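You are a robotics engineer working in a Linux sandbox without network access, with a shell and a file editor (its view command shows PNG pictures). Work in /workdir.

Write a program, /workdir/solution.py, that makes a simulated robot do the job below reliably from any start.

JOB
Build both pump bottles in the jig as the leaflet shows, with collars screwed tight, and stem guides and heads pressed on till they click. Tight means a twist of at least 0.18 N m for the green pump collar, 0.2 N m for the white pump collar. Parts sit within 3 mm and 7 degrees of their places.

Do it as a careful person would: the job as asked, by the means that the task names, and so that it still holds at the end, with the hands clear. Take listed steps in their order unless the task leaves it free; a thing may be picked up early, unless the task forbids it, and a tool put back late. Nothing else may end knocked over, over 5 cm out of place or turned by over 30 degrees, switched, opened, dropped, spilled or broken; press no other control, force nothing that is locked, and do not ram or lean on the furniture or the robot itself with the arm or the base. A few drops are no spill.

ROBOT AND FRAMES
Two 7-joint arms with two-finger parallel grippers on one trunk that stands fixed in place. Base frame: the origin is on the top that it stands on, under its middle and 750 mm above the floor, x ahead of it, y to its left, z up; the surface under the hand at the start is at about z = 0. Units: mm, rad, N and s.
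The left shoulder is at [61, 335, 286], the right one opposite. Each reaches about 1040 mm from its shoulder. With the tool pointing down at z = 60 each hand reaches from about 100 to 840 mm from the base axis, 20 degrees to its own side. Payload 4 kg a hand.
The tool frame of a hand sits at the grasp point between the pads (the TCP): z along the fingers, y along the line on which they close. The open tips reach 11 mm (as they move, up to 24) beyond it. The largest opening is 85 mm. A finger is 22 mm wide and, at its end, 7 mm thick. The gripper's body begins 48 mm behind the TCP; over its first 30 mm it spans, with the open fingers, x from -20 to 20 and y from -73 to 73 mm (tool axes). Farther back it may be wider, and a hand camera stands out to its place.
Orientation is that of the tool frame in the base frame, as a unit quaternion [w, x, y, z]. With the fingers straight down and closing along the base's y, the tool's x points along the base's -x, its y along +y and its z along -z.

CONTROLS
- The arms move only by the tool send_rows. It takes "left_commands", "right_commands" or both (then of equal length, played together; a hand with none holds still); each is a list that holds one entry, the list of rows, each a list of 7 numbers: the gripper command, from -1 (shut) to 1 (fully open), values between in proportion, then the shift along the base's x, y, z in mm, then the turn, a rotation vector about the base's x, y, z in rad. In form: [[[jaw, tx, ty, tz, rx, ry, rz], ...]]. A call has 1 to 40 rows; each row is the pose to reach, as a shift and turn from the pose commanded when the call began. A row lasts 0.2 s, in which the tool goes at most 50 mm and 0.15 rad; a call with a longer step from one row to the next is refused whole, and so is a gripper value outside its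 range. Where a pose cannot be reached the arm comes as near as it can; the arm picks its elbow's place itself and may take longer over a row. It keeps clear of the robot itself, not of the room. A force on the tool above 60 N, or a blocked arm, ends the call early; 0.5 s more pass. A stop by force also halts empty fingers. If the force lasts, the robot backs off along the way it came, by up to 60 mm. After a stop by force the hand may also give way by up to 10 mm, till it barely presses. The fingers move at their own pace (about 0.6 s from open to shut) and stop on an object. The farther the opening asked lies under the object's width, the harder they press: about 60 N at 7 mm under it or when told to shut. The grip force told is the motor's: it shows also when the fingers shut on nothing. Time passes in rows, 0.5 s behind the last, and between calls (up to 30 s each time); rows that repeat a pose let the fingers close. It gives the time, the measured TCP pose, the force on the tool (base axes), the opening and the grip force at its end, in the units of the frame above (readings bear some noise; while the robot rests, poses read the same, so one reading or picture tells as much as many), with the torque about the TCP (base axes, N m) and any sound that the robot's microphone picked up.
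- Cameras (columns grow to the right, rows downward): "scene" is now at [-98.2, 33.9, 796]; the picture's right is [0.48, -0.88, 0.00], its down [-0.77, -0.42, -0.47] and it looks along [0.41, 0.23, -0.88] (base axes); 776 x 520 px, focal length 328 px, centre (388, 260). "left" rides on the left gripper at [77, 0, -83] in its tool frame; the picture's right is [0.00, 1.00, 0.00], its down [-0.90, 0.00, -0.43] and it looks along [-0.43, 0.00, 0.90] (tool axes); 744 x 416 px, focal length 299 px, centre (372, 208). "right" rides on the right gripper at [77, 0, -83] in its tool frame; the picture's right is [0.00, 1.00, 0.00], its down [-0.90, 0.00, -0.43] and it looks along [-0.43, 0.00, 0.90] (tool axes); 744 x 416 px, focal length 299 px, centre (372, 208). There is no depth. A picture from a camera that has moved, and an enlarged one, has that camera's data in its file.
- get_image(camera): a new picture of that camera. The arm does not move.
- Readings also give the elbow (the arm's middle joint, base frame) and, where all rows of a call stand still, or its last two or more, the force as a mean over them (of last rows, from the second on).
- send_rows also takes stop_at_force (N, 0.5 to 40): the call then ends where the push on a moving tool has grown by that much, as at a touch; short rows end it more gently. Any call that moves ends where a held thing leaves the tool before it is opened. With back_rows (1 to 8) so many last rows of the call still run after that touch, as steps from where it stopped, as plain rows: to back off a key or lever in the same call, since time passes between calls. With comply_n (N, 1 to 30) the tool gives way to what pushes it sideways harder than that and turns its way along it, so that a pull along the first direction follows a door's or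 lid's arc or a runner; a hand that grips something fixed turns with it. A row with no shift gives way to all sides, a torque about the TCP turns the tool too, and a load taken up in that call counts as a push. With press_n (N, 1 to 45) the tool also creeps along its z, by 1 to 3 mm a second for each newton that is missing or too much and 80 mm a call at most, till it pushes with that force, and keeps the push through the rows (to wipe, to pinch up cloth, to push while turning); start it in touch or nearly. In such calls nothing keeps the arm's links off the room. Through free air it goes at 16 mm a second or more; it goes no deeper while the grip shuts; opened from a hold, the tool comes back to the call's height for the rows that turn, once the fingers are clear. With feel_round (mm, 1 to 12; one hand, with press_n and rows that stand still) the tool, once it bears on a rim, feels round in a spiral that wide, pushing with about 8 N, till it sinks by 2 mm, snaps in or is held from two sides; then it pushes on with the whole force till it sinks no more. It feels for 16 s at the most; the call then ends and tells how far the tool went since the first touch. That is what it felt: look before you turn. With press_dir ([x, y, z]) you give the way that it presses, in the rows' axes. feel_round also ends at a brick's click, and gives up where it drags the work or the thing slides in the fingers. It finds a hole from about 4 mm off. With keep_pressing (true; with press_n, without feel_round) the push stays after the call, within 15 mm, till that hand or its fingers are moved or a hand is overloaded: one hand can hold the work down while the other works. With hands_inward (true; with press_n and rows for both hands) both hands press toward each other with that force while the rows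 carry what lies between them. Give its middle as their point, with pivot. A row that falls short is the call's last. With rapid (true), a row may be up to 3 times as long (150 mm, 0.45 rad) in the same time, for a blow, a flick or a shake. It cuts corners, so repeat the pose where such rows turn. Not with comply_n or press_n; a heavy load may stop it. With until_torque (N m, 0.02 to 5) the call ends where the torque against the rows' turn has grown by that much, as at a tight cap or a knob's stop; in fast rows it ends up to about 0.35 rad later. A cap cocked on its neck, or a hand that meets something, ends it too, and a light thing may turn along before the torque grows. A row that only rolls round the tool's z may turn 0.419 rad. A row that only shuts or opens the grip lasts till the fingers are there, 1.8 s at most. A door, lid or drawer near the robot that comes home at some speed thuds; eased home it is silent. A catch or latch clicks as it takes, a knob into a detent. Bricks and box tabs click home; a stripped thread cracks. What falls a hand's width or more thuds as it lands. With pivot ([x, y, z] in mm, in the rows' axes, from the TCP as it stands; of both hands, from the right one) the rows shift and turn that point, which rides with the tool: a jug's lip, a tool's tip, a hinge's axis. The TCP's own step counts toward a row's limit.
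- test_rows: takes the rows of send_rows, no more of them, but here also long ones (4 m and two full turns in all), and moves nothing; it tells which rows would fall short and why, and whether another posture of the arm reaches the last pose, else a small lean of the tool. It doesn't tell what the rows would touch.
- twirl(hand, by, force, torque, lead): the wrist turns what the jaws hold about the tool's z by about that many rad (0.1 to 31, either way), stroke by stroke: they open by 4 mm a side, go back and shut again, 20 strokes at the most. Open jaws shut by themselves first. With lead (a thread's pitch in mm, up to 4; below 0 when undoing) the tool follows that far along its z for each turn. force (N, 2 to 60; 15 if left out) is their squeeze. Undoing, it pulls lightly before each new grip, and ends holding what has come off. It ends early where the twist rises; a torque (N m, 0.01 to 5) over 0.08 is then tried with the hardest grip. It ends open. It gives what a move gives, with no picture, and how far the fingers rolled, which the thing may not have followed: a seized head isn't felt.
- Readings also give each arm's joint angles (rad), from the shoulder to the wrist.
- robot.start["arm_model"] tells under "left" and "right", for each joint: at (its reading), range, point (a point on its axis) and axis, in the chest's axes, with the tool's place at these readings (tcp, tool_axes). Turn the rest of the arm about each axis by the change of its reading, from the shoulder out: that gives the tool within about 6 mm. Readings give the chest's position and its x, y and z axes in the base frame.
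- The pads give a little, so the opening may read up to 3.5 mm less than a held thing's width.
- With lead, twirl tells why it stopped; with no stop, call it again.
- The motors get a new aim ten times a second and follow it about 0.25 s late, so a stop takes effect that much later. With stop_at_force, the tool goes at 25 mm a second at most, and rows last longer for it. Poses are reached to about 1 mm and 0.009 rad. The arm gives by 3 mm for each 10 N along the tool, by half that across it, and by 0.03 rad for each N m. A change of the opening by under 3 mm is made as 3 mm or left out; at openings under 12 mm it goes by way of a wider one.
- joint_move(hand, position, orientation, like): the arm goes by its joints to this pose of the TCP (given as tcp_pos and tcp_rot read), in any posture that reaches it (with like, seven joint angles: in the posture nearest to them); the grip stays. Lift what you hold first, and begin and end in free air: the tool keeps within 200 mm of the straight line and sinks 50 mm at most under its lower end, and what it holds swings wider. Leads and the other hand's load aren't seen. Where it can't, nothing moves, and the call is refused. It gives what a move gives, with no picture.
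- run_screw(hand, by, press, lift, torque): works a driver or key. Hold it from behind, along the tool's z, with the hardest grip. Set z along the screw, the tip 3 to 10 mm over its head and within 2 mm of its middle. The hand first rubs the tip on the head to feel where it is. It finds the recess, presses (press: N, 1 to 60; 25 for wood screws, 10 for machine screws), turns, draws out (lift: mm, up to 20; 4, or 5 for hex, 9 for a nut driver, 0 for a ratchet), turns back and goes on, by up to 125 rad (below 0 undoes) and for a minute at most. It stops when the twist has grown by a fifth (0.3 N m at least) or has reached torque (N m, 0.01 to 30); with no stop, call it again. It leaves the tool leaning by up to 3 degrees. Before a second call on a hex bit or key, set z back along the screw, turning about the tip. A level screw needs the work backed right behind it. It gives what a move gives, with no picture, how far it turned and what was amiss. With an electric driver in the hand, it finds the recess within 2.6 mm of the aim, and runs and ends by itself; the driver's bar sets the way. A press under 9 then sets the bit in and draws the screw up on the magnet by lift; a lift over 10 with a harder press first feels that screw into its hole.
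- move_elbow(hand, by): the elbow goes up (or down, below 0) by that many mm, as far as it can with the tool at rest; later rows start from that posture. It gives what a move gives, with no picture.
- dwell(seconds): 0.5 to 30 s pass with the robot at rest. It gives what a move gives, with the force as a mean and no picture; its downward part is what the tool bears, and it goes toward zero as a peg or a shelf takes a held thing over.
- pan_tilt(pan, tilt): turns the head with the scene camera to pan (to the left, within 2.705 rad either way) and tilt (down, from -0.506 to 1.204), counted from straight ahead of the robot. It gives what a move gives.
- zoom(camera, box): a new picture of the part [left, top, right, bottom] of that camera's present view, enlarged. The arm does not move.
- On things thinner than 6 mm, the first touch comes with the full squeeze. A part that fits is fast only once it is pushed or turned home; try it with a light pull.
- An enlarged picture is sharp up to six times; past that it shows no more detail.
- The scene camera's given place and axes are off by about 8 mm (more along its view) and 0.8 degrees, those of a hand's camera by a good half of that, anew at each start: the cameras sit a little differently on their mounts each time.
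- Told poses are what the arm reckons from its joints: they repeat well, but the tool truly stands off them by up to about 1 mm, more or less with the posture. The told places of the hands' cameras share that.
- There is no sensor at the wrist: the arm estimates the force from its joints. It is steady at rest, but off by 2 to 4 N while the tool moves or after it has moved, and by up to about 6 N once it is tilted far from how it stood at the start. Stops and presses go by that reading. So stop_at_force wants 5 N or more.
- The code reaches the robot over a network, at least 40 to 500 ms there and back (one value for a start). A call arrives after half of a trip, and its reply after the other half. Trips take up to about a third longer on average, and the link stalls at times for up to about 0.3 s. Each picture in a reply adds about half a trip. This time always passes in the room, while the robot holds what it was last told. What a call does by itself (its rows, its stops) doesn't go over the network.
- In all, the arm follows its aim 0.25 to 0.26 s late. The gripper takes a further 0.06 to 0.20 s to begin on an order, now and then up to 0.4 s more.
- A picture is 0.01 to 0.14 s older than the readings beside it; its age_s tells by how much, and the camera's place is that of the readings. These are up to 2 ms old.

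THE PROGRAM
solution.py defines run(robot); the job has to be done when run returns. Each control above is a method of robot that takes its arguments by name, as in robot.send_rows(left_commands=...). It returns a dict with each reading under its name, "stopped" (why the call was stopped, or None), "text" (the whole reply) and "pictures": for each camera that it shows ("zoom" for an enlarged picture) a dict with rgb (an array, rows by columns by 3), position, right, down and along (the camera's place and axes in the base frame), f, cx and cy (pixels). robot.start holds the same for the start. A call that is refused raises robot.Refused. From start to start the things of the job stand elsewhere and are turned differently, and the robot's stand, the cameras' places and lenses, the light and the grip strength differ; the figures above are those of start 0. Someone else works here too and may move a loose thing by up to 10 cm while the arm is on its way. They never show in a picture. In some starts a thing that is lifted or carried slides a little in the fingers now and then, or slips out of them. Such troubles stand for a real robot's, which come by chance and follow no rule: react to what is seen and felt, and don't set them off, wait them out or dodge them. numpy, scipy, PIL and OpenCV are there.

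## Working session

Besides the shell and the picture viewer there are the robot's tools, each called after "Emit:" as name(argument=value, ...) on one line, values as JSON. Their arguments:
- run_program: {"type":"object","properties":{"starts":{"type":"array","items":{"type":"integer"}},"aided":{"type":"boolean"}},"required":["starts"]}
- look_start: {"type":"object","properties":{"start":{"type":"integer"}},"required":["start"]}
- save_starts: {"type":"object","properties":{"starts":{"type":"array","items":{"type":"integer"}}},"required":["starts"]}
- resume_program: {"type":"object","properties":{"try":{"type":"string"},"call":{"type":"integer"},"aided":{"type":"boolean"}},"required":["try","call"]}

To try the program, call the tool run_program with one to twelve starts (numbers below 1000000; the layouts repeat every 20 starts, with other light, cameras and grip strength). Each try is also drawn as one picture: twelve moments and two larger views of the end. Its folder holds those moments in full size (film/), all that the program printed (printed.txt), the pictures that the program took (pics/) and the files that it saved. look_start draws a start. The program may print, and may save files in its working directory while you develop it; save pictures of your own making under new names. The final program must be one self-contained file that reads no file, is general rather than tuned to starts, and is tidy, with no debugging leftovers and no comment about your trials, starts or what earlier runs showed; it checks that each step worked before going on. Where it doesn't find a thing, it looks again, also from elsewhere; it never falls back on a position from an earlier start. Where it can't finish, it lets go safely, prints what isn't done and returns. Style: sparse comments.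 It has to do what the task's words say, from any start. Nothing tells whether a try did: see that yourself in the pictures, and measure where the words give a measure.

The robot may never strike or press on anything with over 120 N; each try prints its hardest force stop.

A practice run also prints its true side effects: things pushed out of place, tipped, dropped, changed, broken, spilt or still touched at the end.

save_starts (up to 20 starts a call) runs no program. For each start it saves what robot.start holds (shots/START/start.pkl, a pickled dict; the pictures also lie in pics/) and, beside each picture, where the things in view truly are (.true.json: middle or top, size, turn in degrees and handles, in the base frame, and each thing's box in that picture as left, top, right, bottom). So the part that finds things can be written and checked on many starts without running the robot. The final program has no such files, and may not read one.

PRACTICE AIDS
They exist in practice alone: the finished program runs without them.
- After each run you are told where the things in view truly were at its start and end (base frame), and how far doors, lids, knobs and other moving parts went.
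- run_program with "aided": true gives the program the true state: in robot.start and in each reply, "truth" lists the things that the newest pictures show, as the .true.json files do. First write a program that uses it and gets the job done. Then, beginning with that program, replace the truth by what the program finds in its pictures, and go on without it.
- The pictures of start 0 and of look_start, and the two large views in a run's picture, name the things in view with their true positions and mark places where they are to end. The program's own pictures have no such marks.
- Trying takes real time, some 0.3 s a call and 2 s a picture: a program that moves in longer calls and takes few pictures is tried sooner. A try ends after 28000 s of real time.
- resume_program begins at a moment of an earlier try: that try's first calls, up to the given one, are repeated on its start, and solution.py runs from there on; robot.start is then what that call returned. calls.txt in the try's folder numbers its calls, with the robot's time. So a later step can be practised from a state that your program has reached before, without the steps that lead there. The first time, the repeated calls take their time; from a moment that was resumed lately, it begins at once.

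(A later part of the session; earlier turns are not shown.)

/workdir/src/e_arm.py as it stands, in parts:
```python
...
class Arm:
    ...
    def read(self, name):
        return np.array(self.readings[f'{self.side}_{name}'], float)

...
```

Emit:
run_program(starts=[200,201,202,203,204,206,207,208,210,211,213,214], aided=true)

```text
start 200: the program ran to its end; ended at 1204 s after 578 calls; force stops 0; side effects: none; picture: runs/028_start200/film.png
truly, at the start (base frame, mm): empty blue bottle middle [312.0, 334.0, 61.0], turned 77.0 degrees; pump chamber middle [323.0, 485.0, 78.0], turned 0.0 degrees; pump spring middle [273.0, 36.0, 21.0], turned 19.0 degrees; pump piston middle [216.0, 50.0, 33.0], turned 152.0 degrees; pump chamber middle [323.0, 415.0, 78.0], turned 0.0 degrees; pump spring middle [226.0, -14.0, 15.0], turned -84.0 degrees; pump piston middle [131.0, 119.0, 33.0], turned -24.0 degrees; green pump collar middle [312.0, -25.0, 9.0], turned 109.0 degrees; green stem guide middle [306.0, 98.0, 12.0], turned 3.0 degrees; green spout head middle [348.0, 52.0, 23.0], turned -87.0 degrees; white pump collar middle [266.0, 96.0, 15.0], turned 3.0 degrees; white stem guide middle [215.0, 110.0, 12.0], turned 175.0 degrees; white spout head middle [345.0, 112.0, 23.0], turned -87.0 degrees; pump leaflet middle [504.0, 186.0, 133.0], turned -87.0 degrees; green pump head middle [667.0, 449.0, 160.0], slid to -0.0 (shut 0.0, open 11.0); dust cap middle [644.0, 531.0, 108.0], turned -106.0 degrees
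truly, at the end (base frame, mm): empty blue bottle middle [177.0, 297.0, 69.0], turned 107.0 degrees; pump chamber middle [178.0, 203.0, 79.0], turned -45.0 degrees; empty brown bottle middle [178.0, 203.0, 69.0], turned 140.0 degrees; pump chamber middle [177.0, 298.0, 79.0], turned 32.0 degrees; green pump collar middle [177.0, 297.0, 124.0], turned -128.0 degrees; green stem guide middle [177.0, 298.0, 140.0], turned 63.0 degrees; green spout head middle [177.0, 310.0, 170.0], turned -90.0 degrees; white pump collar middle [178.0, 203.0, 124.0], turned 153.0 degrees; white stem guide middle [178.0, 203.0, 140.0], turned 175.0 degrees; white spout head middle [179.0, 215.0, 170.0], turned -90.0 degrees
truly, parts that move: green pump head slides from 0 (shut) to 11 (open) mm: -0 at the start, -0 to -0 on the way, -0 at the end; black spray button slides from 0 (shut) to 6 (open) mm: -0 at the start, -0 to -0 on the way, -0 at the end; green pump swivel turns from 0 (shut) to 90 (open) degrees: 0 at the start, 0 to 0 on the way, 0 at the end
Both pumps are built.
[579 1203s] cpu 149

start 201: the program ran to its end; ended at 1260 s after 590 calls; force stops 0; side effects: none; picture: runs/028_start201/film.png
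truly, at the start (base frame, mm): empty blue bottle middle [323.0, 394.0, 67.0], turned -155.0 degrees; pump chamber middle [438.0, 467.0, 78.0], turned -3.0 degrees; valve ball middle [240.0, 88.0, 17.0], turned -1.0 degrees; pump spring middle [280.0, 28.0, 21.0], turned -1.0 degrees; pump piston middle [363.0, 4.0, 33.0], turned 42.0 degrees; empty brown bottle middle [354.0, 500.0, 67.0], turned 81.0 degrees; pump chamber middle [435.0, 397.0, 78.0], turned -3.0 degrees; valve ball middle [240.0, 28.0, 17.0], turned -1.0 degrees; pump spring middle [320.0, -15.0, 7.0], turned 179.0 degrees; pump piston middle [346.0, 48.0, 33.0], turned -108.0 degrees; green pump collar middle [260.0, -10.0, 13.0], turned -82.0 degrees; green stem guide middle [255.0, 122.0, 12.0], turned 11.0 degrees; green spout head middle [433.0, -32.0, 11.0], turned 42.0 degrees; white pump collar middle [360.0, 87.0, 15.0], turned -1.0 degrees; white stem guide middle [400.0, 27.0, 12.0], turned -1.0 degrees; white spout head middle [429.0, 115.0, 17.0], turned -167.0 degrees
truly, at the end (base frame, mm): empty blue bottle middle [278.0, 296.0, 69.0], turned -169.0 degrees; pump chamber middle [279.0, 203.0, 79.0], turned -17.0 degrees; empty brown bottle middle [279.0, 203.0, 69.0], turned 34.0 degrees; pump chamber middle [278.0, 296.0, 79.0], turned -5.0 degrees; pump piston middle [278.0, 296.0, 140.0], turned -129.0 degrees; green pump collar middle [278.0, 296.0, 124.0], turned 158.0 degrees; green stem guide middle [278.0, 296.0, 140.0], turned 89.0 degrees; green spout head middle [278.0, 308.0, 170.0], turned -90.0 degrees; white pump collar middle [279.0, 203.0, 124.0], turned 172.0 degrees; white stem guide middle [279.0, 203.0, 140.0], turned -30.0 degrees; white spout head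 middle [279.0, 215.0, 170.0], turned -90.0 degrees
Both pumps are built.
[591 1260s] cpu 138

start 202: the program ran to its end; ended at 1160 s after 627 calls; force stops 0; side effects: none; picture: runs/028_start202/film.png
truly, at the start (base frame, mm): empty blue bottle middle [233.0, 429.0, 67.0], turned -110.0 degrees; pump chamber middle [427.0, 471.0, 78.0], turned -11.0 degrees; valve ball middle [252.0, 85.0, 17.0], turned 0.0 degrees; pump spring middle [240.0, 145.0, 7.0], turned 0.0 degrees; pump piston middle [451.0, -24.0, 27.0], turned -95.0 degrees; empty brown bottle middle [376.0, 510.0, 67.0], turned 167.0 degrees; pump chamber middle [414.0, 403.0, 78.0], turned -11.0 degrees; valve ball middle [252.0, 25.0, 17.0], turned 0.0 degrees; pump spring middle [234.0, -15.0, 15.0], turned -153.0 degrees; pump piston middle [332.0, 25.0, 35.0], turned 0.0 degrees; green pump collar middle [372.0, 25.0, 15.0], turned 0.0 degrees; green stem guide middle [421.0, 39.0, 12.0], turned -15.0 degrees; green spout head middle [365.0, -25.0, 11.0], turned 157.0 degrees; white pump collar middle [370.0, 129.0, 14.0], turned -23.0 degrees; white stem guide middle [304.0, 96.0, 12.0], turned 142.0 degrees; white spout head middle [452.0, 97.0, 23.0], turned -90.0 degrees
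truly, at the end (base frame, mm): empty blue bottle middle [277.0, 298.0, 69.0], turned -141.0 degrees; pump chamber middle [279.0, 203.0, 79.0], turned -34.0 degrees; empty brown bottle middle [279.0, 203.0, 69.0], turned 136.0 degrees; pump chamber middle [278.0, 298.0, 79.0], turned 1.0 degrees; green pump collar middle [277.0, 298.0, 124.0], turned 180.0 degrees; green stem guide middle [278.0, 298.0, 140.0], turned -45.0 degrees; green spout head middle [277.0, 310.0, 170.0], turned -90.0 degrees; white pump collar middle [279.0, 203.0, 124.0], turned 96.0 degrees; white stem guide middle [279.0, 203.0, 140.0], turned 172.0 degrees; white spout head middle [278.0, 215.0, 170.0], turned -89.0 degrees
Both pumps are built.
[628 1160s] cpu 139

start 203: the program ran to its end; ended at 1389 s after 703 calls; force stops 0; side effects: none; picture: runs/028_start203/film.png
truly, at the start (base frame, mm): empty blue bottle middle [405.0, 377.0, 61.0], turned -163.0 degrees; pump chamber middle [373.0, 535.0, 78.0], turned 0.0 degrees; pump spring middle [236.0, 187.0, 7.0], turned 0.0 degrees; pump piston middle [360.0, 101.0, 33.0], turned 83.0 degrees; empty brown bottle middle [257.0, 508.0, 67.0], turned 17.0 degrees; pump chamber middle [373.0, 465.0, 78.0], turned 0.0 degrees; pump spring middle [261.0, 113.0, 21.0], turned 76.0 degrees; pump piston middle [189.0, 39.0, 27.0], turned 24.0 degrees; green pump collar middle [322.0, 75.0, 15.0], turned 0.0 degrees; green stem guide middle [362.0, 135.0, 12.0], turned 0.0 degrees; green spout head middle [238.0, 14.0, 11.0], turned 95.0 degrees; white pump collar middle [322.0, 135.0, 15.0], turned 0.0 degrees; white stem guide middle [326.0, 33.0, 6.0], turned -82.0 degrees; white spout head middle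 [404.0, 168.0, 11.0], turned 89.0 degrees; dust cap middle [345.0, -198.0, 112.0], turned 40.0 degrees; black spray button middle [345.0, -198.0, 113.0], slid to -0.0 (shut 0.0, open 6.0)
truly, at the end (base frame, mm): empty blue bottle middle [228.0, 347.0, 69.0], turned -138.0 degrees; pump chamber middle [227.0, 347.0, 79.0], turned 11.0 degrees; pump spring middle [226.0, 255.0, 104.0], turned 28.0 degrees; pump piston middle [228.0, 348.0, 140.0], turned 49.0 degrees; empty brown bottle middle [227.0, 254.0, 69.0], turned -29.0 degrees; pump chamber middle [227.0, 254.0, 79.0], turned -14.0 degrees; pump spring middle [228.0, 347.0, 104.0], turned 38.0 degrees; green pump collar middle [228.0, 347.0, 124.0], turned 147.0 degrees; green stem guide middle [227.0, 347.0, 140.0], turned 15.0 degrees; green spout head middle [227.0, 360.0, 170.0], turned -90.0 degrees; white pump collar middle [227.0, 254.0, 124.0], turned 134.0 degrees; white stem guide middle [227.0, 254.0, 140.0], turned -77.0 degrees; white spout head middle [227.0, 266.0, 170.0], turned -90.0 degrees
truly, parts that move: black spray button slides from 0 (shut) to 6 (open) mm: -0 at the start, -0 to -0 on the way, -0 at the end; green pump head slides from 0 (shut) to 11 (open) mm: -0 at the start, -0 to -0 on the way, -0 at the end
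Both pumps are built.
[704 1389s] cpu 134

start 204: the program ran to its end; ended at 1300 s after 615 calls; force stops 0; side effects: none; picture: runs/028_start204/film.png
truly, at the start (base frame, mm): empty blue bottle middle [230.0, 406.0, 67.0], turned -128.0 degrees; pump chamber middle [406.0, 486.0, 78.0], turned 2.0 degrees; valve ball middle [252.0, 85.0, 17.0], turned 0.0 degrees; pump spring middle [327.0, 49.0, 21.0], turned -125.0 degrees; pump piston middle [344.0, -21.0, 27.0], turned 175.0 degrees; empty brown bottle middle [338.0, 513.0, 67.0], turned 85.0 degrees; pump chamber middle [409.0, 417.0, 78.0], turned 2.0 degrees; valve ball middle [252.0, 25.0, 17.0], turned 0.0 degrees; pump spring middle [395.0, 38.0, 21.0], turned -92.0 degrees; pump piston middle [249.0, 115.0, 33.0], turned -92.0 degrees; green pump collar middle [300.0, 129.0, 13.0], turned -173.0 degrees; green stem guide middle [371.0, 114.0, 12.0], turned 86.0 degrees; green spout head middle [452.0, 37.0, 23.0], turned -90.0 degrees; white pump collar middle [308.0, -7.0, 14.0], turned 2.0 degrees; white stem guide middle [395.0, -18.0, 6.0], turned 32.0 degrees; white spout head middle [452.0, 97.0, 23.0], turned -90.0 degrees
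truly, at the end (base frame, mm): empty blue bottle middle [279.0, 298.0, 69.0], turned -129.0 degrees; pump chamber middle [278.0, 203.0, 79.0], turned -5.0 degrees; empty brown bottle middle [278.0, 204.0, 69.0], turned 55.0 degrees; pump chamber middle [279.0, 298.0, 79.0], turned -15.0 degrees; green pump collar middle [279.0, 298.0, 124.0], turned -4.0 degrees; green stem guide middle [279.0, 298.0, 140.0], turned 87.0 degrees; green spout head middle [279.0, 310.0, 170.0], turned -90.0 degrees; white pump collar middle [278.0, 204.0, 124.0], turned -173.0 degrees; white stem guide middle [278.0, 203.0, 140.0], turned 1.0 degrees; white spout head middle [278.0, 215.0, 170.0], turned -91.0 degrees
Both pumps are built.
[616 1300s] cpu 156

start 206: the program ran to its end; ended at 1320 s after 637 calls; force stops 0; side effects: none; picture: runs/028_start206/film.png
truly, at the start (base frame, mm): empty blue bottle middle [221.0, 449.0, 65.0], turned -163.0 degrees; pump chamber middle [423.0, 485.0, 78.0], turned 0.0 degrees; valve ball middle [252.0, 85.0, 17.0], turned 0.0 degrees; pump spring middle [440.0, -21.0, 7.0], turned 179.0 degrees; pump piston middle [280.0, 144.0, 21.0], turned -73.0 degrees; empty brown bottle middle [328.0, 487.0, 67.0], turned 0.0 degrees; pump chamber middle [423.0, 415.0, 78.0], turned 0.0 degrees; valve ball middle [252.0, 25.0, 17.0], turned 0.0 degrees; pump spring middle [232.0, 59.0, 21.0], turned 165.0 degrees; pump piston middle [308.0, 27.0, 33.0], turned -21.0 degrees; green pump collar middle [361.0, -8.0, 14.0], turned 43.0 degrees; green stem guide middle [412.0, 85.0, 12.0], turned 0.0 degrees; green spout head middle [452.0, 37.0, 23.0], turned -90.0 degrees; white pump collar middle [372.0, 85.0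, 15.0], turned 0.0 degrees; white stem guide middle [412.0, 25.0, 12.0], turned 0.0 degrees; white spout head middle [452.0, 97.0, 23.0], turned -90.0 degrees
truly, at the end (base frame, mm): empty blue bottle middle [278.0, 297.0, 69.0], turned -164.0 degrees; pump chamber middle [278.0, 203.0, 79.0], turned -112.0 degrees; empty brown bottle middle [278.0, 204.0, 69.0], turned -120.0 degrees; pump chamber middle [278.0, 298.0, 79.0], turned -43.0 degrees; green pump collar middle [278.0, 297.0, 124.0], turned 159.0 degrees; green stem guide middle [278.0, 298.0, 140.0], turned 106.0 degrees; green spout head middle [278.0, 310.0, 170.0], turned -90.0 degrees; white pump collar middle [278.0, 204.0, 124.0], turned 179.0 degrees; white stem guide middle [278.0, 203.0, 140.0], turned 31.0 degrees; white spout head middle [278.0, 216.0, 170.0], turned -90.0 degrees
Both pumps are built.
[638 1320s] cpu 138

start 207: the program ran to its end; ended at 1574 s after 829 calls; force stops 0; side effects: none; picture: runs/028_start207/film.png
truly, at the start (base frame, mm): empty blue bottle middle [199.0, 401.0, 67.0], turned -79.0 degrees; pump chamber middle [374.0, 478.0, 78.0], turned -6.0 degrees; pump spring middle [268.0, 10.0, 21.0], turned 40.0 degrees; pump piston middle [303.0, 28.0, 33.0], turned 111.0 degrees; empty brown bottle middle [245.0, 495.0, 67.0], turned 82.0 degrees; pump chamber middle [367.0, 408.0, 78.0], turned -6.0 degrees; pump spring middle [307.0, -19.0, 7.0], turned -177.0 degrees; pump piston middle [276.0, 118.0, 33.0], turned 178.0 degrees; green pump collar middle [204.0, -25.0, 9.0], turned -62.0 degrees; green stem guide middle [282.0, 84.0, 12.0], turned 2.0 degrees; green spout head middle [402.0, 37.0, 23.0], turned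 -90.0 degrees; white pump collar middle [322.0, 85.0, 15.0], turned 0.0 degrees; white stem guide middle [346.0, -7.0, 10.0], turned -92.0 degrees; white spout head middle [242.0, 91.0, 17.0], turned 89.0 degrees; chamber board middle [296.0, 451.0, 64.0], turned -96.0 degrees; pump leaflet middle [581.0, 163.0, 133.0], turned -80.0 degrees
truly, at the end (base frame, mm): empty blue bottle middle [229.0, 297.0, 69.0], turned -97.0 degrees; pump chamber middle [229.0, 297.0, 79.0], turned -7.0 degrees; empty brown bottle middle [228.0, 204.0, 69.0], turned -72.0 degrees; pump chamber middle [228.0, 204.0, 79.0], turned -133.0 degrees; pump piston middle [229.0, 297.0, 140.0], turned 144.0 degrees; green pump collar middle [229.0, 297.0, 124.0], turned 70.0 degrees; green stem guide middle [229.0, 297.0, 140.0], turned 46.0 degrees; green spout head middle [229.0, 309.0, 170.0], turned -90.0 degrees; white pump collar middle [228.0, 204.0, 124.0], turned 143.0 degrees; white stem guide middle [228.0, 204.0, 140.0], turned -32.0 degrees; white spout head middle [228.0, 216.0, 170.0], turned -90.0 degrees
truly, parts that move: black spray button slides from 0 (shut) to 6 (open) mm: -0 at the start, -0 to -0 on the way, -0 at the end; green pump head slides from 0 (shut) to 11 (open) mm: -0 at the start, -0 to -0 on the way, -0 at the end
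Both pumps are built.
[830 1574s] cpu 150

start 208: the program ran to its end; ended at 1226 s after 606 calls; force stops 0; side effects: none; picture: runs/028_start208/film.png
truly, at the start (base frame, mm): empty blue bottle middle [220.0, 433.0, 64.0], turned -176.0 degrees; pump chamber middle [423.0, 485.0, 78.0], turned 0.0 degrees; valve ball middle [252.0, 85.0, 17.0], turned 0.0 degrees; pump spring middle [369.0, -18.0, 15.0], turned 59.0 degrees; pump piston middle [285.0, 144.0, 21.0], turned 114.0 degrees; empty brown bottle middle [346.0, 495.0, 67.0], turned 102.0 degrees; pump chamber middle [423.0, 415.0, 78.0], turned 0.0 degrees; valve ball middle [252.0, 25.0, 17.0], turned 0.0 degrees; pump spring middle [322.0, 138.0, 7.0], turned 5.0 degrees; pump piston middle [332.0, 25.0, 35.0], turned 0.0 degrees; green pump collar middle [380.0, 128.0, 14.0], turned 21.0 degrees; green stem guide middle [317.0, -19.0, 6.0], turned 40.0 degrees; green spout head middle [446.0, -30.0, 11.0], turned 101.0 degrees; white pump collar middle [236.0, -11.0, 13.0], turned -104.0 degrees; white stem guide middle [331.0, 65.0, 12.0], turned -175.0 degrees; white spout head middle [420.0, 47.0, 17.0], turned -49.0 degrees
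truly, at the end (base frame, mm): empty blue bottle middle [279.0, 297.0, 69.0], turned 169.0 degrees; pump chamber middle [278.0, 204.0, 79.0], turned -27.0 degrees; pump spring middle [279.0, 296.0, 104.0], turned 147.0 degrees; pump piston middle [277.0, 204.0, 140.0], turned 92.0 degrees; empty brown bottle middle [278.0, 204.0, 69.0], turned 58.0 degrees; pump chamber middle [279.0, 297.0, 79.0], turned -15.0 degrees; pump spring middle [279.0, 204.0, 104.0], turned 23.0 degrees; pump piston middle [279.0, 297.0, 140.0], turned 14.0 degrees; green pump collar middle [279.0, 297.0, 124.0], turned 130.0 degrees; green stem guide middle [279.0, 297.0, 140.0], turned 24.0 degrees; green spout head middle [279.0, 309.0, 170.0], turned -90.0 degrees; white pump collar middle [278.0, 204.0, 124.0], turned 49.0 degrees; white stem guide middle [278.0, 204.0, 140.0], turned 171.0 degrees; white spout head middle [277.0, 216.0, 170.0], turned -90.0 degrees
Both pumps are built.
[607 1226s] cpu 152

start 210: the program ran to its end; ended at 1642 s after 722 calls; force stops 0; side effects: none; picture: runs/028_start210/film.png
truly, at the start (base frame, mm): empty blue bottle middle [354.0, 446.0, 67.0], turned 164.0 degrees; pump chamber middle [430.0, 528.0, 78.0], turned 3.0 degrees; valve ball middle [252.0, 135.0, 17.0], turned 0.0 degrees; pump spring middle [261.0, 25.0, 15.0], turned 98.0 degrees; pump piston middle [370.0, 167.0, 33.0], turned -31.0 degrees; empty brown bottle middle [335.0, 525.0, 67.0], turned 3.0 degrees; pump chamber middle [434.0, 458.0, 78.0], turned 3.0 degrees; valve ball middle [252.0, 75.0, 17.0], turned 0.0 degrees; pump spring middle [404.0, 190.0, 7.0], turned 0.0 degrees; pump piston middle [271.0, 184.0, 6.0], turned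 109.0 degrees; green pump collar middle [434.0, 27.0, 9.0], turned -86.0 degrees; green stem guide middle [412.0, 135.0, 12.0], turned 0.0 degrees; green spout head middle [452.0, 87.0, 23.0], turned -90.0 degrees; white pump collar middle [322.0, 35.0, 12.0], turned -168.0 degrees; white stem guide middle [379.0, 41.0, 10.0], turned -34.0 degrees; white spout head middle [325.0, 92.0, 17.0], turned -20.0 degrees
truly, at the end (base frame, mm): empty blue bottle middle [278.0, 347.0, 69.0], turned 151.0 degrees; pump chamber middle [277.0, 253.0, 79.0], turned -12.0 degrees; pump piston middle [278.0, 347.0, 140.0], turned -46.0 degrees; empty brown bottle middle [277.0, 253.0, 69.0], turned -11.0 degrees; pump chamber middle [278.0, 347.0, 79.0], turned -15.0 degrees; pump spring middle [278.0, 254.0, 104.0], turned 2.0 degrees; pump piston middle [277.0, 253.0, 140.0], turned 29.0 degrees; green pump collar middle [278.0, 347.0, 124.0], turned 145.0 degrees; green stem guide middle [278.0, 347.0, 140.0], turned 30.0 degrees; green spout head middle [278.0, 359.0, 170.0], turned -90.0 degrees; white pump collar middle [277.0, 253.0, 124.0], turned -75.0 degrees; white stem guide middle [277.0, 253.0, 140.0], turned 65.0 degrees; white spout head middle [277.0, 265.0, 170.0], turned -90.0 degrees
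Both pumps are built.
[723 1642s] cpu 178

start 211: the program ran to its end; ended at 1403 s after 673 calls; force stops 0; side effects: none; picture: runs/028_start211/film.png
truly, at the start (base frame, mm): empty blue bottle middle [243.0, 440.0, 67.0], turned 150.0 degrees; pump chamber middle [408.0, 491.0, 78.0], turned 3.0 degrees; valve ball middle [252.0, 85.0, 17.0], turned 0.0 degrees; pump spring middle [286.0, -12.0, 15.0], turned 102.0 degrees; pump piston middle [388.0, 0.0, 33.0], turned 147.0 degrees; empty brown bottle middle [340.0, 497.0, 67.0], turned 131.0 degrees; pump chamber middle [411.0, 421.0, 78.0], turned 3.0 degrees; valve ball middle [252.0, 25.0, 17.0], turned 0.0 degrees; pump spring middle [405.0, 139.0, 7.0], turned -1.0 degrees; pump piston middle [447.0, -25.0, 27.0], turned 7.0 degrees; green pump collar middle [302.0, 44.0, 15.0], turned -76.0 degrees; green stem guide middle [347.0, -6.0, 11.0], turned -168.0 degrees; green spout head middle [452.0, 37.0, 23.0], turned -90.0 degrees; white pump collar middle [294.0, 129.0, 13.0], turned -9.0 degrees; white stem guide middle [354.0, 127.0, 10.0], turned -87.0 degrees; white spout head middle [452.0, 97.0, 23.0], turned -90.0 degrees
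truly, at the end (base frame, mm): empty blue bottle middle [279.0, 298.0, 69.0], turned 135.0 degrees; pump chamber middle [279.0, 202.0, 79.0], turned -29.0 degrees; empty brown bottle middle [279.0, 203.0, 69.0], turned 82.0 degrees; pump chamber middle [279.0, 298.0, 79.0], turned -5.0 degrees; pump spring middle [280.0, 202.0, 104.0], turned 111.0 degrees; green pump collar middle [279.0, 298.0, 124.0], turned 30.0 degrees; green stem guide middle [279.0, 298.0, 140.0], turned 170.0 degrees; green spout head middle [278.0, 310.0, 170.0], turned -90.0 degrees; white pump collar middle [279.0, 203.0, 124.0], turned 125.0 degrees; white stem guide middle [279.0, 202.0, 140.0], turned 135.0 degrees; white spout head middle [279.0, 215.0, 170.0], turned -90.0 degrees
Both pumps are built.
[674 1403s] cpu 137

start 213: the program ran to its end; ended at 1616 s after 781 calls; force stops 0; side effects: none; picture: runs/028_start213/film.png
truly, at the start (base frame, mm): empty blue bottle middle [310.0, 413.0, 67.0], turned -108.0 degrees; pump chamber middle [395.0, 495.0, 78.0], turned 2.0 degrees; valve ball middle [252.0, 85.0, 17.0], turned 0.0 degrees; pump spring middle [316.0, 61.0, 21.0], turned 133.0 degrees; pump piston middle [247.0, 145.0, 22.0], turned 63.0 degrees; empty brown bottle middle [227.0, 495.0, 67.0], turned -98.0 degrees; pump chamber middle [397.0, 425.0, 78.0], turned 2.0 degrees; valve ball middle [252.0, 25.0, 17.0], turned 0.0 degrees; pump spring middle [362.0, 121.0, 21.0], turned 17.0 degrees; pump piston middle [283.0, -12.0, 27.0], turned -108.0 degrees; green pump collar middle [335.0, -18.0, 9.0], turned -26.0 degrees; green stem guide middle [404.0, -22.0, 6.0], turned -162.0 degrees; green spout head middle [452.0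, 37.0, 23.0], turned -90.0 degrees; white pump collar middle [368.0, 32.0, 15.0], turned 168.0 degrees; white stem guide middle [412.0, 25.0, 12.0], turned 0.0 degrees; white spout head middle [452.0, 97.0, 23.0], turned -90.0 degrees
truly, at the end (base frame, mm): empty blue bottle middle [278.0, 298.0, 69.0], turned -131.0 degrees; pump chamber middle [277.0, 202.0, 79.0], turned -43.0 degrees; pump spring middle [278.0, 203.0, 104.0], turned 118.0 degrees; empty brown bottle middle [277.0, 202.0, 69.0], turned -134.0 degrees; pump chamber middle [279.0, 298.0, 79.0], turned -39.0 degrees; pump spring middle [279.0, 299.0, 104.0], turned -10.0 degrees; green pump collar middle [278.0, 298.0, 124.0], turned 92.0 degrees; green stem guide middle [279.0, 298.0, 140.0], turned -180.0 degrees; green spout head middle [279.0, 310.0, 170.0], turned -90.0 degrees; white pump collar middle [277.0, 202.0, 124.0], turned -45.0 degrees; white stem guide middle [277.0, 202.0, 140.0], turned 0.0 degrees; white spout head middle [277.0, 214.0, 170.0], turned -90.0 degrees
Both pumps are built.
[782 1616s] cpu 160

start 214: the program ran to its end; ended at 1203 s after 600 calls; force stops 0; side effects: none; picture: runs/028_start214/film.png
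truly, at the start (base frame, mm): empty blue bottle middle [415.0, 339.0, 61.0], turned 87.0 degrees; pump chamber middle [423.0, 485.0, 78.0], turned 0.0 degrees; valve ball middle [252.0, 85.0, 17.0], turned 0.0 degrees; pump spring middle [279.0, 4.0, 21.0], turned -102.0 degrees; pump piston middle [248.0, 52.0, 33.0], turned -66.0 degrees; empty brown bottle middle [323.0, 468.0, 67.0], turned 16.0 degrees; pump chamber middle [423.0, 415.0, 78.0], turned 0.0 degrees; valve ball middle [252.0, 25.0, 17.0], turned 0.0 degrees; pump spring middle [292.0, 85.0, 21.0], turned 0.0 degrees; pump piston middle [316.0, 144.0, 21.0], turned -143.0 degrees; green pump collar middle [323.0, 49.0, 15.0], turned -80.0 degrees; green stem guide middle [412.0, 85.0, 12.0], turned 0.0 degrees; green spout head middle [452.0, 37.0, 23.0], turned -90.0 degrees; white pump collar middle [363.0, 105.0, 15.0], turned -59.0 degrees; white stem guide middle [411.0, 128.0, 10.0], turned -86.0 degrees; white spout head middle [394.0, -20.0, 11.0], turned 94.0 degrees
truly, at the end (base frame, mm): empty blue bottle middle [278.0, 297.0, 69.0], turned 70.0 degrees; pump chamber middle [278.0, 203.0, 79.0], turned -14.0 degrees; empty brown bottle middle [278.0, 203.0, 69.0], turned 1.0 degrees; pump chamber middle [278.0, 297.0, 79.0], turned -11.0 degrees; green pump collar middle [278.0, 297.0, 124.0], turned 40.0 degrees; green stem guide middle [278.0, 297.0, 140.0], turned -15.0 degrees; green spout head middle [278.0, 309.0, 170.0], turned -90.0 degrees; white pump collar middle [278.0, 203.0, 124.0], turned 130.0 degrees; white stem guide middle [278.0, 203.0, 140.0], turned 9.0 degrees; white spout head middle [279.0, 214.0, 171.0], turned -90.0 degrees
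Both pumps are built.
[601 1203s] cpu 165
```

```bash
cd /workdir && cp -r src dev/src_028
for d in runs/028_*; do echo "== ${d: -3} twist $(grep twist $d/out.txt | awk '{printf "%s ", $NF}') | snaps $(grep -c 'heard' $d/out.txt) | pecks $(grep -c felt $d/out.txt) wob $(grep -c wobbled $d/out.txt)"; grep -B1 TROUBLE $d/out.txt | grep -v "TROUBLE\|^--" | cut -c1-150; grep "heard" $d/out.txt | grep -v snap | cut -c1-160; grep "refused\|gone\|shove" $d/out.txt | cut -c1-140 | head -5; done
```

```text
== 200 twist 0.39 0.07 0.39  | snaps 4 | pecks 16 wob 1
== 201 twist 0.35 0.32  | snaps 4 | pecks 17 wob 2
[188 442s] refused it found no way there; nothing moved
== 202 twist 0.27 0.28 0.23 0.39 -0.02 0.19 0.39  | snaps 4 | pecks 17 wob 2
[206 435s] refused it found no way there; nothing moved
== 203 twist 0.28 0.16 0.17 0.12 0.25 0.27 0.4 0.1 0.29 0.14 0.24 0.34  | snaps 4 | pecks 23 wob 8
== 204 twist 0.15 0.18 0.31 0.05 0.31  | snaps 4 | pecks 16 wob 0
== 206 twist 0.18 0.05 0.21 0.12 0.29 0.11 0.5 0.4  | snaps 4 | pecks 20 wob 5
== 207 twist -0.05 -0.06 0.37 0.03 0.28 0.07 -0.2 -0.08 0.04 -0.04 0.03 -0.01 -0.01 0.13 0.1 0.23 0.15 0.25 0.22 -0.02 0.15 0.26 0.19 0.52  | snaps 4 | pecks 19 wob 3
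the white collar does not come tight
[187 443s] refused it found no way there; nothing moved
== 208 twist 0.48 0.01 0.05 0.39  | snaps 4 | pecks 18 wob 2
the fingers met something on their way to the spring
== 210 twist 0.34 0.38  | snaps 4 | pecks 39 wob 3
the piston is not between the fingers
the white guide is not between the fingers
[37 128s] shove piston 3.770165839493787 right [[-1. -0.  0.]
== 211 twist 0.06 0.24 0.23 0.29 0.31 0.38  | snaps 4 | pecks 19 wob 3
== 213 twist 0.15 0.26 0.15 0.26 0.1 0.23 0.26 0.15 0.21 0.12 0.35 0.01 0.24 0.18 0.15 0.29 0.56  | snaps 4 | pecks 19 wob 0
the white collar is not where it was
the white guide is not between the fingers
== 214 twist 0.25 0.26 0.5 0.03 0.36  | snaps 5 | pecks 17 wob 1
the white guide is not between the fingers
the white guide is not between the fingers
[520 1048s]    TEXT send_rows ['heard: thud', 'stopped in row 6 (right hand): the held thing left the tool; the commanded pose is now the measured one']
```

View /workdir/runs/028_start207/film.png

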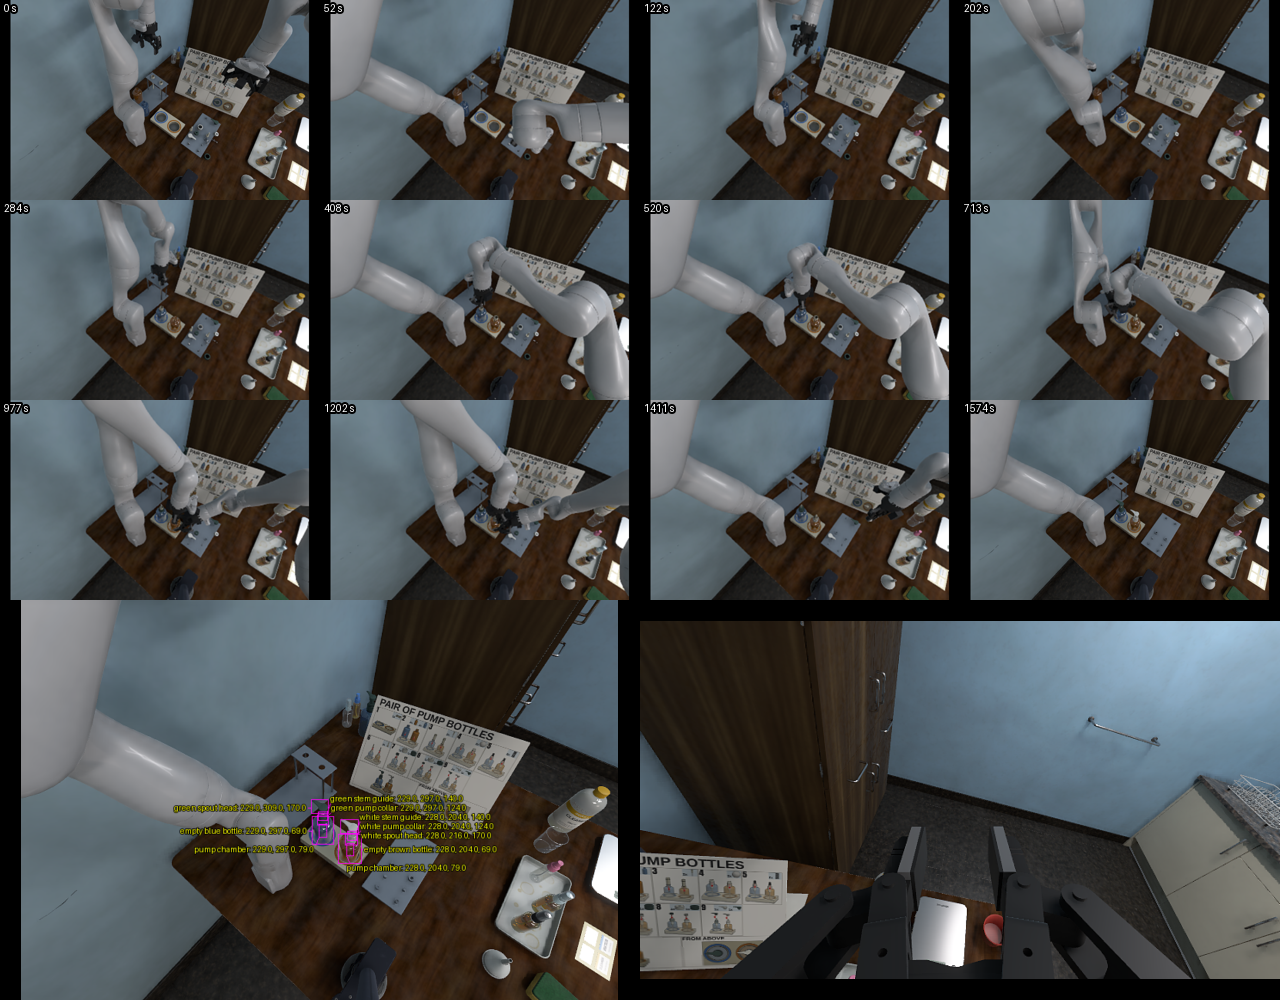

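```bash
cd /workdir && for s in 207 213; do echo == $s; grep "stroke\|twist\|hold\|screw plan" runs/028_start$s/out.txt | sed 's/^\[\([0-9]*\) [0-9]*s\]/\1/; s/  */ /g; s/\[ /[/g; s/ \]/]/g' | awk '/twist/{printf " TW %s", $NF; next}{printf "\n%s", $0}' | awk '!/stroke/ || $4>8' | cut -c1-150; done
```

```text
== 207

261 screw plan 4.7 left [0.25 0.69 0.67] [0.65 0.38 0. 2.24 -0.43 1.28 -0.28] [0.04 -0.19 0.98] [1.26 0.76 0. 1.09 0.11 1.13 -0.55] 0.98
266 hold 55.2 23.3 [-1.3 0.4 2.4]
319 stroke 0.98 8.82 [-3.03 0.89 -5.19] 28.8 19.3 [0.9 -3.3 7.5] False
326 stroke 0.9 9.72 [-2.93 1.69 -4.47] 29.1 20.4 [-0.5 -0.9 2.4] True TW -0.05
337 stroke 0.06 9.78 [-0.13 0.19 0.51] 29.1 23.3 [1.2 -1.1 -0.1] True TW -0.06
348 stroke 0.3 10.08 [-0.53 2.19 -0.26] 28.5 25.4 [-2. -0.7 0.5] True TW 0.37
394 screw plan 2.9 right [0.56 -0.56 0.61] [0.79 0.71 0. 1.65 1.08 1.12 0.9] [-0. -0. 1.] [-0.64 -0.09 -0. 2.32 -0. 0.91 -0.25] 0.79
399 hold 55.5 28.8 [0.9 -0.4 -0.8]
456 stroke 0.65 8.28 [-0.2 0.03 -1.97] 28.8 18.5 [-1.4 -0.2 0.8] True TW 0.03
467 stroke 0.79 9.07 [0.4 -0.27 -0.76] 29.1 17.7 [-1.6 0.2 7.5] False
472 stroke 0.79 9.86 [0.2 -0.17 -2.66] 28.5 19.2 [0. -1.1 6.7] False
477 stroke 0.26 10.12 [0.8 -0.27 -2.76] 28.5 14.7 [-0.3 0.6 2.8] True TW 0.28
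488 stroke 0.28 10.4 [0.1 0.23 -0.39] 28.8 20.5 [0.6 -0.3 0.6] True TW 0.07
499 stroke 0.04 10.44 [0. -0.37 -0.63] 29.1 24.5 [-0.2 -0.6 2.] True TW -0.2
510 stroke 0.04 10.48 [-0.6 0.43 -0.33] 29.1 28.7 [-0.3 -0.7 1.7] True TW -0.08
521 stroke 0.03 10.51 [0.3 -0.07 -0.33] 29.1 29.5 [-0.1 0. 1.7] True TW 0.04
532 stroke 0.04 10.55 [0.2 0.13 -0.03] 29.1 33.8 [-1. 0.3 1.] True TW -0.04
543 stroke 0.04 10.58 [0.5 -0.07 -0.23] 29.1 34.4 [-0.8 -1.4 1.3] True TW 0.03
554 stroke 0.03 10.62 [0. 0.33 -0.33] 29.1 30.0 [-0.8 -0.8 1.5] True TW -0.01
565 stroke 0.05 10.67 [0.1 0.53 0.07] 29.1 29.5 [-1.4 -0.5 1.4] True TW -0.01
576 stroke 0.03 10.7 [0.3 0.53 -0.43] 29.1 29.6 [-0.3 0.1 0.9] True TW 0.13
587 stroke 0.03 10.73 [-0.1 0.23 0.37] 29.1 29.4 [-0.3 -0.3 1.] True TW 0.1
598 stroke 0.02 10.75 [0.4 0.23 -0.13] 29.1 29.9 [-0.3 -1.5 2.2] True TW 0.23
609 stroke 0.05 10.8 [0.3 0.23 -0.33] 29.1 29.8 [0.2 -0.4 0.1] True TW 0.15
620 stroke 0.5 11.3 [0.3 0.63 -0.83] 28.8 28.0 [-0.8 -0.5 1.2] True TW 0.25
631 stroke 0.02 11.32 [0.3 0.13 -0.23] 28.8 29.5 [-1.1 -1. 0.4] True TW 0.22
642 stroke 0.08 11.4 [0.5 0.63 -0.63] 29.1 30.6 [-0.7 1. -0.1] True TW -0.02
657 screw plan 3.2 left [-0.34 -0.72 0.61] [-1.4 0.51 0. 2.11 0.48 1.37 0.29] [-0. 0.2 0.98] [0.94 1.01 1.06 0.92 -0.8 1.76 0.14] 0.79
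661 hold 56.1 29.6 [1.8 -2.4 2.]
668 stroke 0.46 11.85 [1.7 0.03 -0.78] 28.8 18.6 [0.2 1.7 0.3] True TW 0.15
679 stroke 0.02 11.88 [-0.1 0.63 0.42] 29.1 24.4 [0.8 0.7 2.3] True TW 0.26
690 stroke 0.06 11.94 [0.2 1.03 0.32] 29.1 25.2 [0.2 1. 1.7] True TW 0.19
701 stroke 0.02 11.96 [0.2 0.33 0.12] 29.1 29.3 [-0.9 0.7 -0.1] True TW 0.52
== 213

262 screw plan 3.2 left [0.78 0.14 0.61] [0.54 0.83 -0.85 1.75 0.15 1.64 -0.62] [-0. -0. 1.] [1.24 0.98 0. 0.61 -0. 1.55 0.65] 0.79
267 hold 55.2 20.1 [3. -0.4 0.9]
332 stroke 0.78 8.62 [0.6 -0.28 -6.74] 28.5 18.1 [-2.5 2.2 7.3] False
338 stroke 0.78 9.4 [-0.4 0.22 -7.25] 29.2 17.8 [-2.5 1.8 6.6] False
344 stroke 0.78 10.18 [-0.4 0.22 -7.55] 28.8 18.2 [-3.6 1.8 6.8] False
350 stroke 0.05 10.24 [-0.1 -0.98 -5.95] 29.2 14.9 [-1.5 0.8 0.2] True TW 0.15
361 stroke 0.23 10.46 [1.5 0.52 -0.73] 28.5 14.7 [0.2 -1.4 -1.5] True TW 0.26
372 stroke 0.04 10.5 [-0.1 0.32 -0.03] 29.2 20.3 [-0.2 0.1 -1.1] True TW 0.15
383 stroke 0.11 10.62 [0.5 0.62 -0.23] 28.8 25.1 [0.1 0.5 -1.] True TW 0.26
394 stroke 0.04 10.66 [0.5 1.12 0.27] 29.2 26.2 [-2.3 -1.4 -0.2] True TW 0.1
405 stroke 0.03 10.68 [-0.5 0.42 -0.33] 29.2 26.8 [-1.5 -0.1 -0.7] True TW 0.23
416 stroke 0.05 10.73 [-0.5 0.22 -0.13] 29.2 26.1 [-1.6 0.1 -0.6] True TW 0.26
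427 stroke 0.03 10.75 [-0.3 0.42 0.47] 29.2 26.2 [-0.5 2.6 0.] True TW 0.15
438 stroke 0.03 10.78 [-0.8 0.52 -0.23] 29.2 26.3 [-0.5 0.4 -0.4] True TW 0.21
449 stroke 0.03 10.81 [-0.5 0.62 0.17] 29.2 26.3 [-1.1 2. -0.2] True TW 0.12
460 stroke 0.03 10.84 [-0.9 0.42 -0.03] 29.2 26.8 [-0.9 0. -0.9] True TW 0.35
514 screw plan 2.6 left [-0.51 -0.61 0.61] [-1.4 0.46 0. 2.22 0.69 1.25 0.36] [0.04 0.19 0.98] [0.97 0.96 0.71 0.82 -0.55 1.71 0.09] 0.98
519 hold 56.5 25.3 [0.6 -0.2 2.1]
575 stroke 0.98 8.4 [2.45 -1.56 -0.96] 29.2 15.9 [-1.2 -2.1 9.5] False
581 stroke 0.98 9.38 [2.15 -2.06 -5.73] 29.2 16.2 [-2.1 -0.1 5.7] False
586 stroke 0.97 10.36 [3.45 -1.96 -6.71] 28.8 14.9 [-1.8 0.7 -0.5] True TW 0.24
597 stroke 0.46 10.81 [2.85 0.24 -2.28] 28.8 14.8 [0.8 -0.3 -0.1] True TW 0.18
608 stroke 0.18 10.99 [1.55 0.74 -0.38] 29.2 20.8 [0.3 2.1 0.4] True TW 0.15
619 stroke 0.14 11.14 [0.55 0.84 -0.08] 29.2 25.8 [-0.5 -0.3 0.6] True TW 0.29
630 stroke 0.32 11.45 [1.35 -0.16 -0.78] 28.8 24.9 [-2.1 1.4 -1.5] True TW 0.56
```

```bash
cd /workdir && cat > tmp/tw.py <<'E'
import pickle,glob,sys,re,numpy as np
np.set_printoptions(precision=2,suppress=True,linewidth=220)
rows=[]; free=[]
for d in sorted(glob.glob('runs/%s_*'%sys.argv[1])):
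    L=pickle.load(open(d+'/log.pkl','rb'))
    for m in re.finditer(r'\[(\d+) \d+s\]\s+stroke (\S+) (\S+) \[.*?\] (\S+) (\S+) \[.*?\] (\w+)',open(d+'/out.txt').read()):
        i=int(m.group(1))-1; turned=float(m.group(3)); h='left' if 'left_commands' in L[i][1] else 'right'; o='right' if h=='left' else 'left'
        T=lambda k,s=h:L[k][2][s+'_wrist_torque'][2]
        if turned<8: free.append((m.group(6)=='True',T(i)-T(i-1),T(i,o)-T(i-1,o)))
        if L[i+2][0]=='dwell':
            k=i+5
            while L[k][0]!='dwell': k+=1
            b=np.mean([T(k+j) for j in range(3)]); bo=np.mean([T(k+j,o) for j in range(3)])
            rows.append([turned,float(m.group(2)),float(m.group(5))]+[T(i+j)-b for j in range(-1,5)]+[T(i+j,o)-bo for j in range(-1,5)]+[np.std([T(k+j) for j in range(3)],ddof=1),L[i+4][2]['time']-L[i+1][2]['time'],int(d[-3:])])
R=np.array(rows); F=np.array(free)
print('free strokes',len(F),'stopped',F[:,0].sum(),'dT',F[:,1].mean(),F[:,1].std(),'holder',F[:,2].mean(),F[:,2].std())
print('noise',np.sqrt((R[:,15]**2).mean()),'dwell time',R[:,16].mean())
for lo,hi in ((0,19),(19,25),(25,40)):
    s=R[(R[:,0]>10)&(R[:,2]>lo)&(R[:,2]<=hi)]; print(lo,hi,len(s),'turner',s[:,3:9].mean(0),'holder',s[:,9:15].mean(0))
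for st in np.unique(R[:,17]):
    s=R[(R[:,0]>10)&(R[:,17]==st)]
    if len(s): print(int(st),len(s),s[:,2].mean().round(),'turner',s[:,3:9].mean(0),'holder',s[:,9:15].mean(0))
E
python3 tmp/tw.py 028; grep -h "   gap" runs/028_start20[37]/out.txt | awk '{printf "%s/%s ", $4,$5}'; grep -h "hold " runs/028_*/out.txt | awk '{printf "%s/%s ", $4,$5}'
```

```text
free strokes 209 stopped 5.0 dT 0.035693779904306215 0.11380173311034444 holder -0.02468899521531101 0.09591176129886124
noise 0.007422110164787748 dwell time 3.695789473684201
0 19 11 turner [0.02 0.02 0.31 0.24 0.23 0.13] holder [-0.07  0.   -0.31 -0.26 -0.21 -0.11]
19 25 32 turner [-0.01 -0.06  0.41  0.32  0.25  0.2 ] holder [ 0.    0.06 -0.4  -0.3  -0.23 -0.2 ]
25 40 37 turner [-0.01 -0.35  0.44  0.27  0.18  0.14] holder [-0.03  0.34 -0.46 -0.29 -0.2  -0.15]
200 2 31.0 turner [-0.07 -0.13  0.62  0.47  0.41  0.28] holder [-0.14 -0.03 -0.54 -0.45 -0.4  -0.28]
201 2 25.0 turner [-0.01 -0.26  0.5   0.41  0.3   0.3 ] holder [ 0.01  0.22 -0.44 -0.34 -0.24 -0.23]
202 7 22.0 turner [-0.03  0.04  0.39  0.31  0.26  0.17] holder [-0.11 -0.08 -0.42 -0.34 -0.29 -0.25]
203 12 22.0 turner [ 0.03 -0.02  0.33  0.27  0.21  0.2 ] holder [ 0.01 -0.03 -0.32 -0.25 -0.17 -0.18]
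204 1 20.0 turner [ 0.05 -0.06  0.53  0.4   0.28  0.26] holder [ 0.07 -0.14 -0.67 -0.47 -0.33 -0.3 ]
206 7 31.0 turner [-0.06 -0.54  0.39  0.29  0.23  0.11] holder [-0.01  0.58 -0.44 -0.34 -0.23 -0.13]
207 21 27.0 turner [-0.01 -0.3   0.44  0.21  0.1   0.07] holder [-0.    0.26 -0.48 -0.23 -0.12 -0.08]
208 2 23.0 turner [ 0.11 -0.03  0.53  0.48  0.43  0.38] holder [-0.17  0.05 -0.49 -0.4  -0.45 -0.4 ]
210 1 19.0 turner [-0.09  0.11  0.55  0.44  0.38  0.33] holder [ 0.01 -0.1  -0.54 -0.47 -0.44 -0.41]
211 6 22.0 turner [ 0.01 -0.24  0.39  0.32  0.25  0.18] holder [-0.04  0.36 -0.35 -0.34 -0.25 -0.17]
213 16 23.0 turner [ 0.   -0.17  0.39  0.28  0.23  0.17] holder [-0.03  0.24 -0.36 -0.26 -0.21 -0.16]
214 3 21.0 turner [-0.04  0.12  0.43  0.37  0.34  0.28] holder [ 0.05 -0.05 -0.39 -0.33 -0.3  -0.21]
24.4/38.6 23.6/38.8 18.8/38.6 18.8/38.6 8.8/39.0 8.8/38.6 13.2/38.7 13.7/38.7 7.9/38.6 7.9/38.9 28.3/38.7 28.3/38.4 22.8/38.7 23.6/38.8 24.0/38.1 24.0/39.3 24.0/48.4 24.0/48.4 19.2/48.5 19.5/48.8 8.7/48.9 8.7/49.1 13.2/49.1 13.5/49.2 7.5/49.1 8.1/49.3 28.5/48.7 28.5/49.2 23.1/48.6 23.7/48.6 23.7/48.5 24.0/48.7 24.3/48.7 54.3/36.5 55.5/40.3 56.1/34.2 54.4/31.3 56.4/31.4 56.4/28.6 56.4/23.1 56.4/23.2 55.2/25.1 56.5/25.5 55.5/25.4 55.5/27.9 55.2/23.3 55.5/28.8 56.1/29.6 55.2/32.2 55.7/32.1 56.0/23.7 56.0/24.9 55.9/26.5 56.4/27.5 55.2/20.1 56.5/25.3 56.4/26.4 55.2/25.3 
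```

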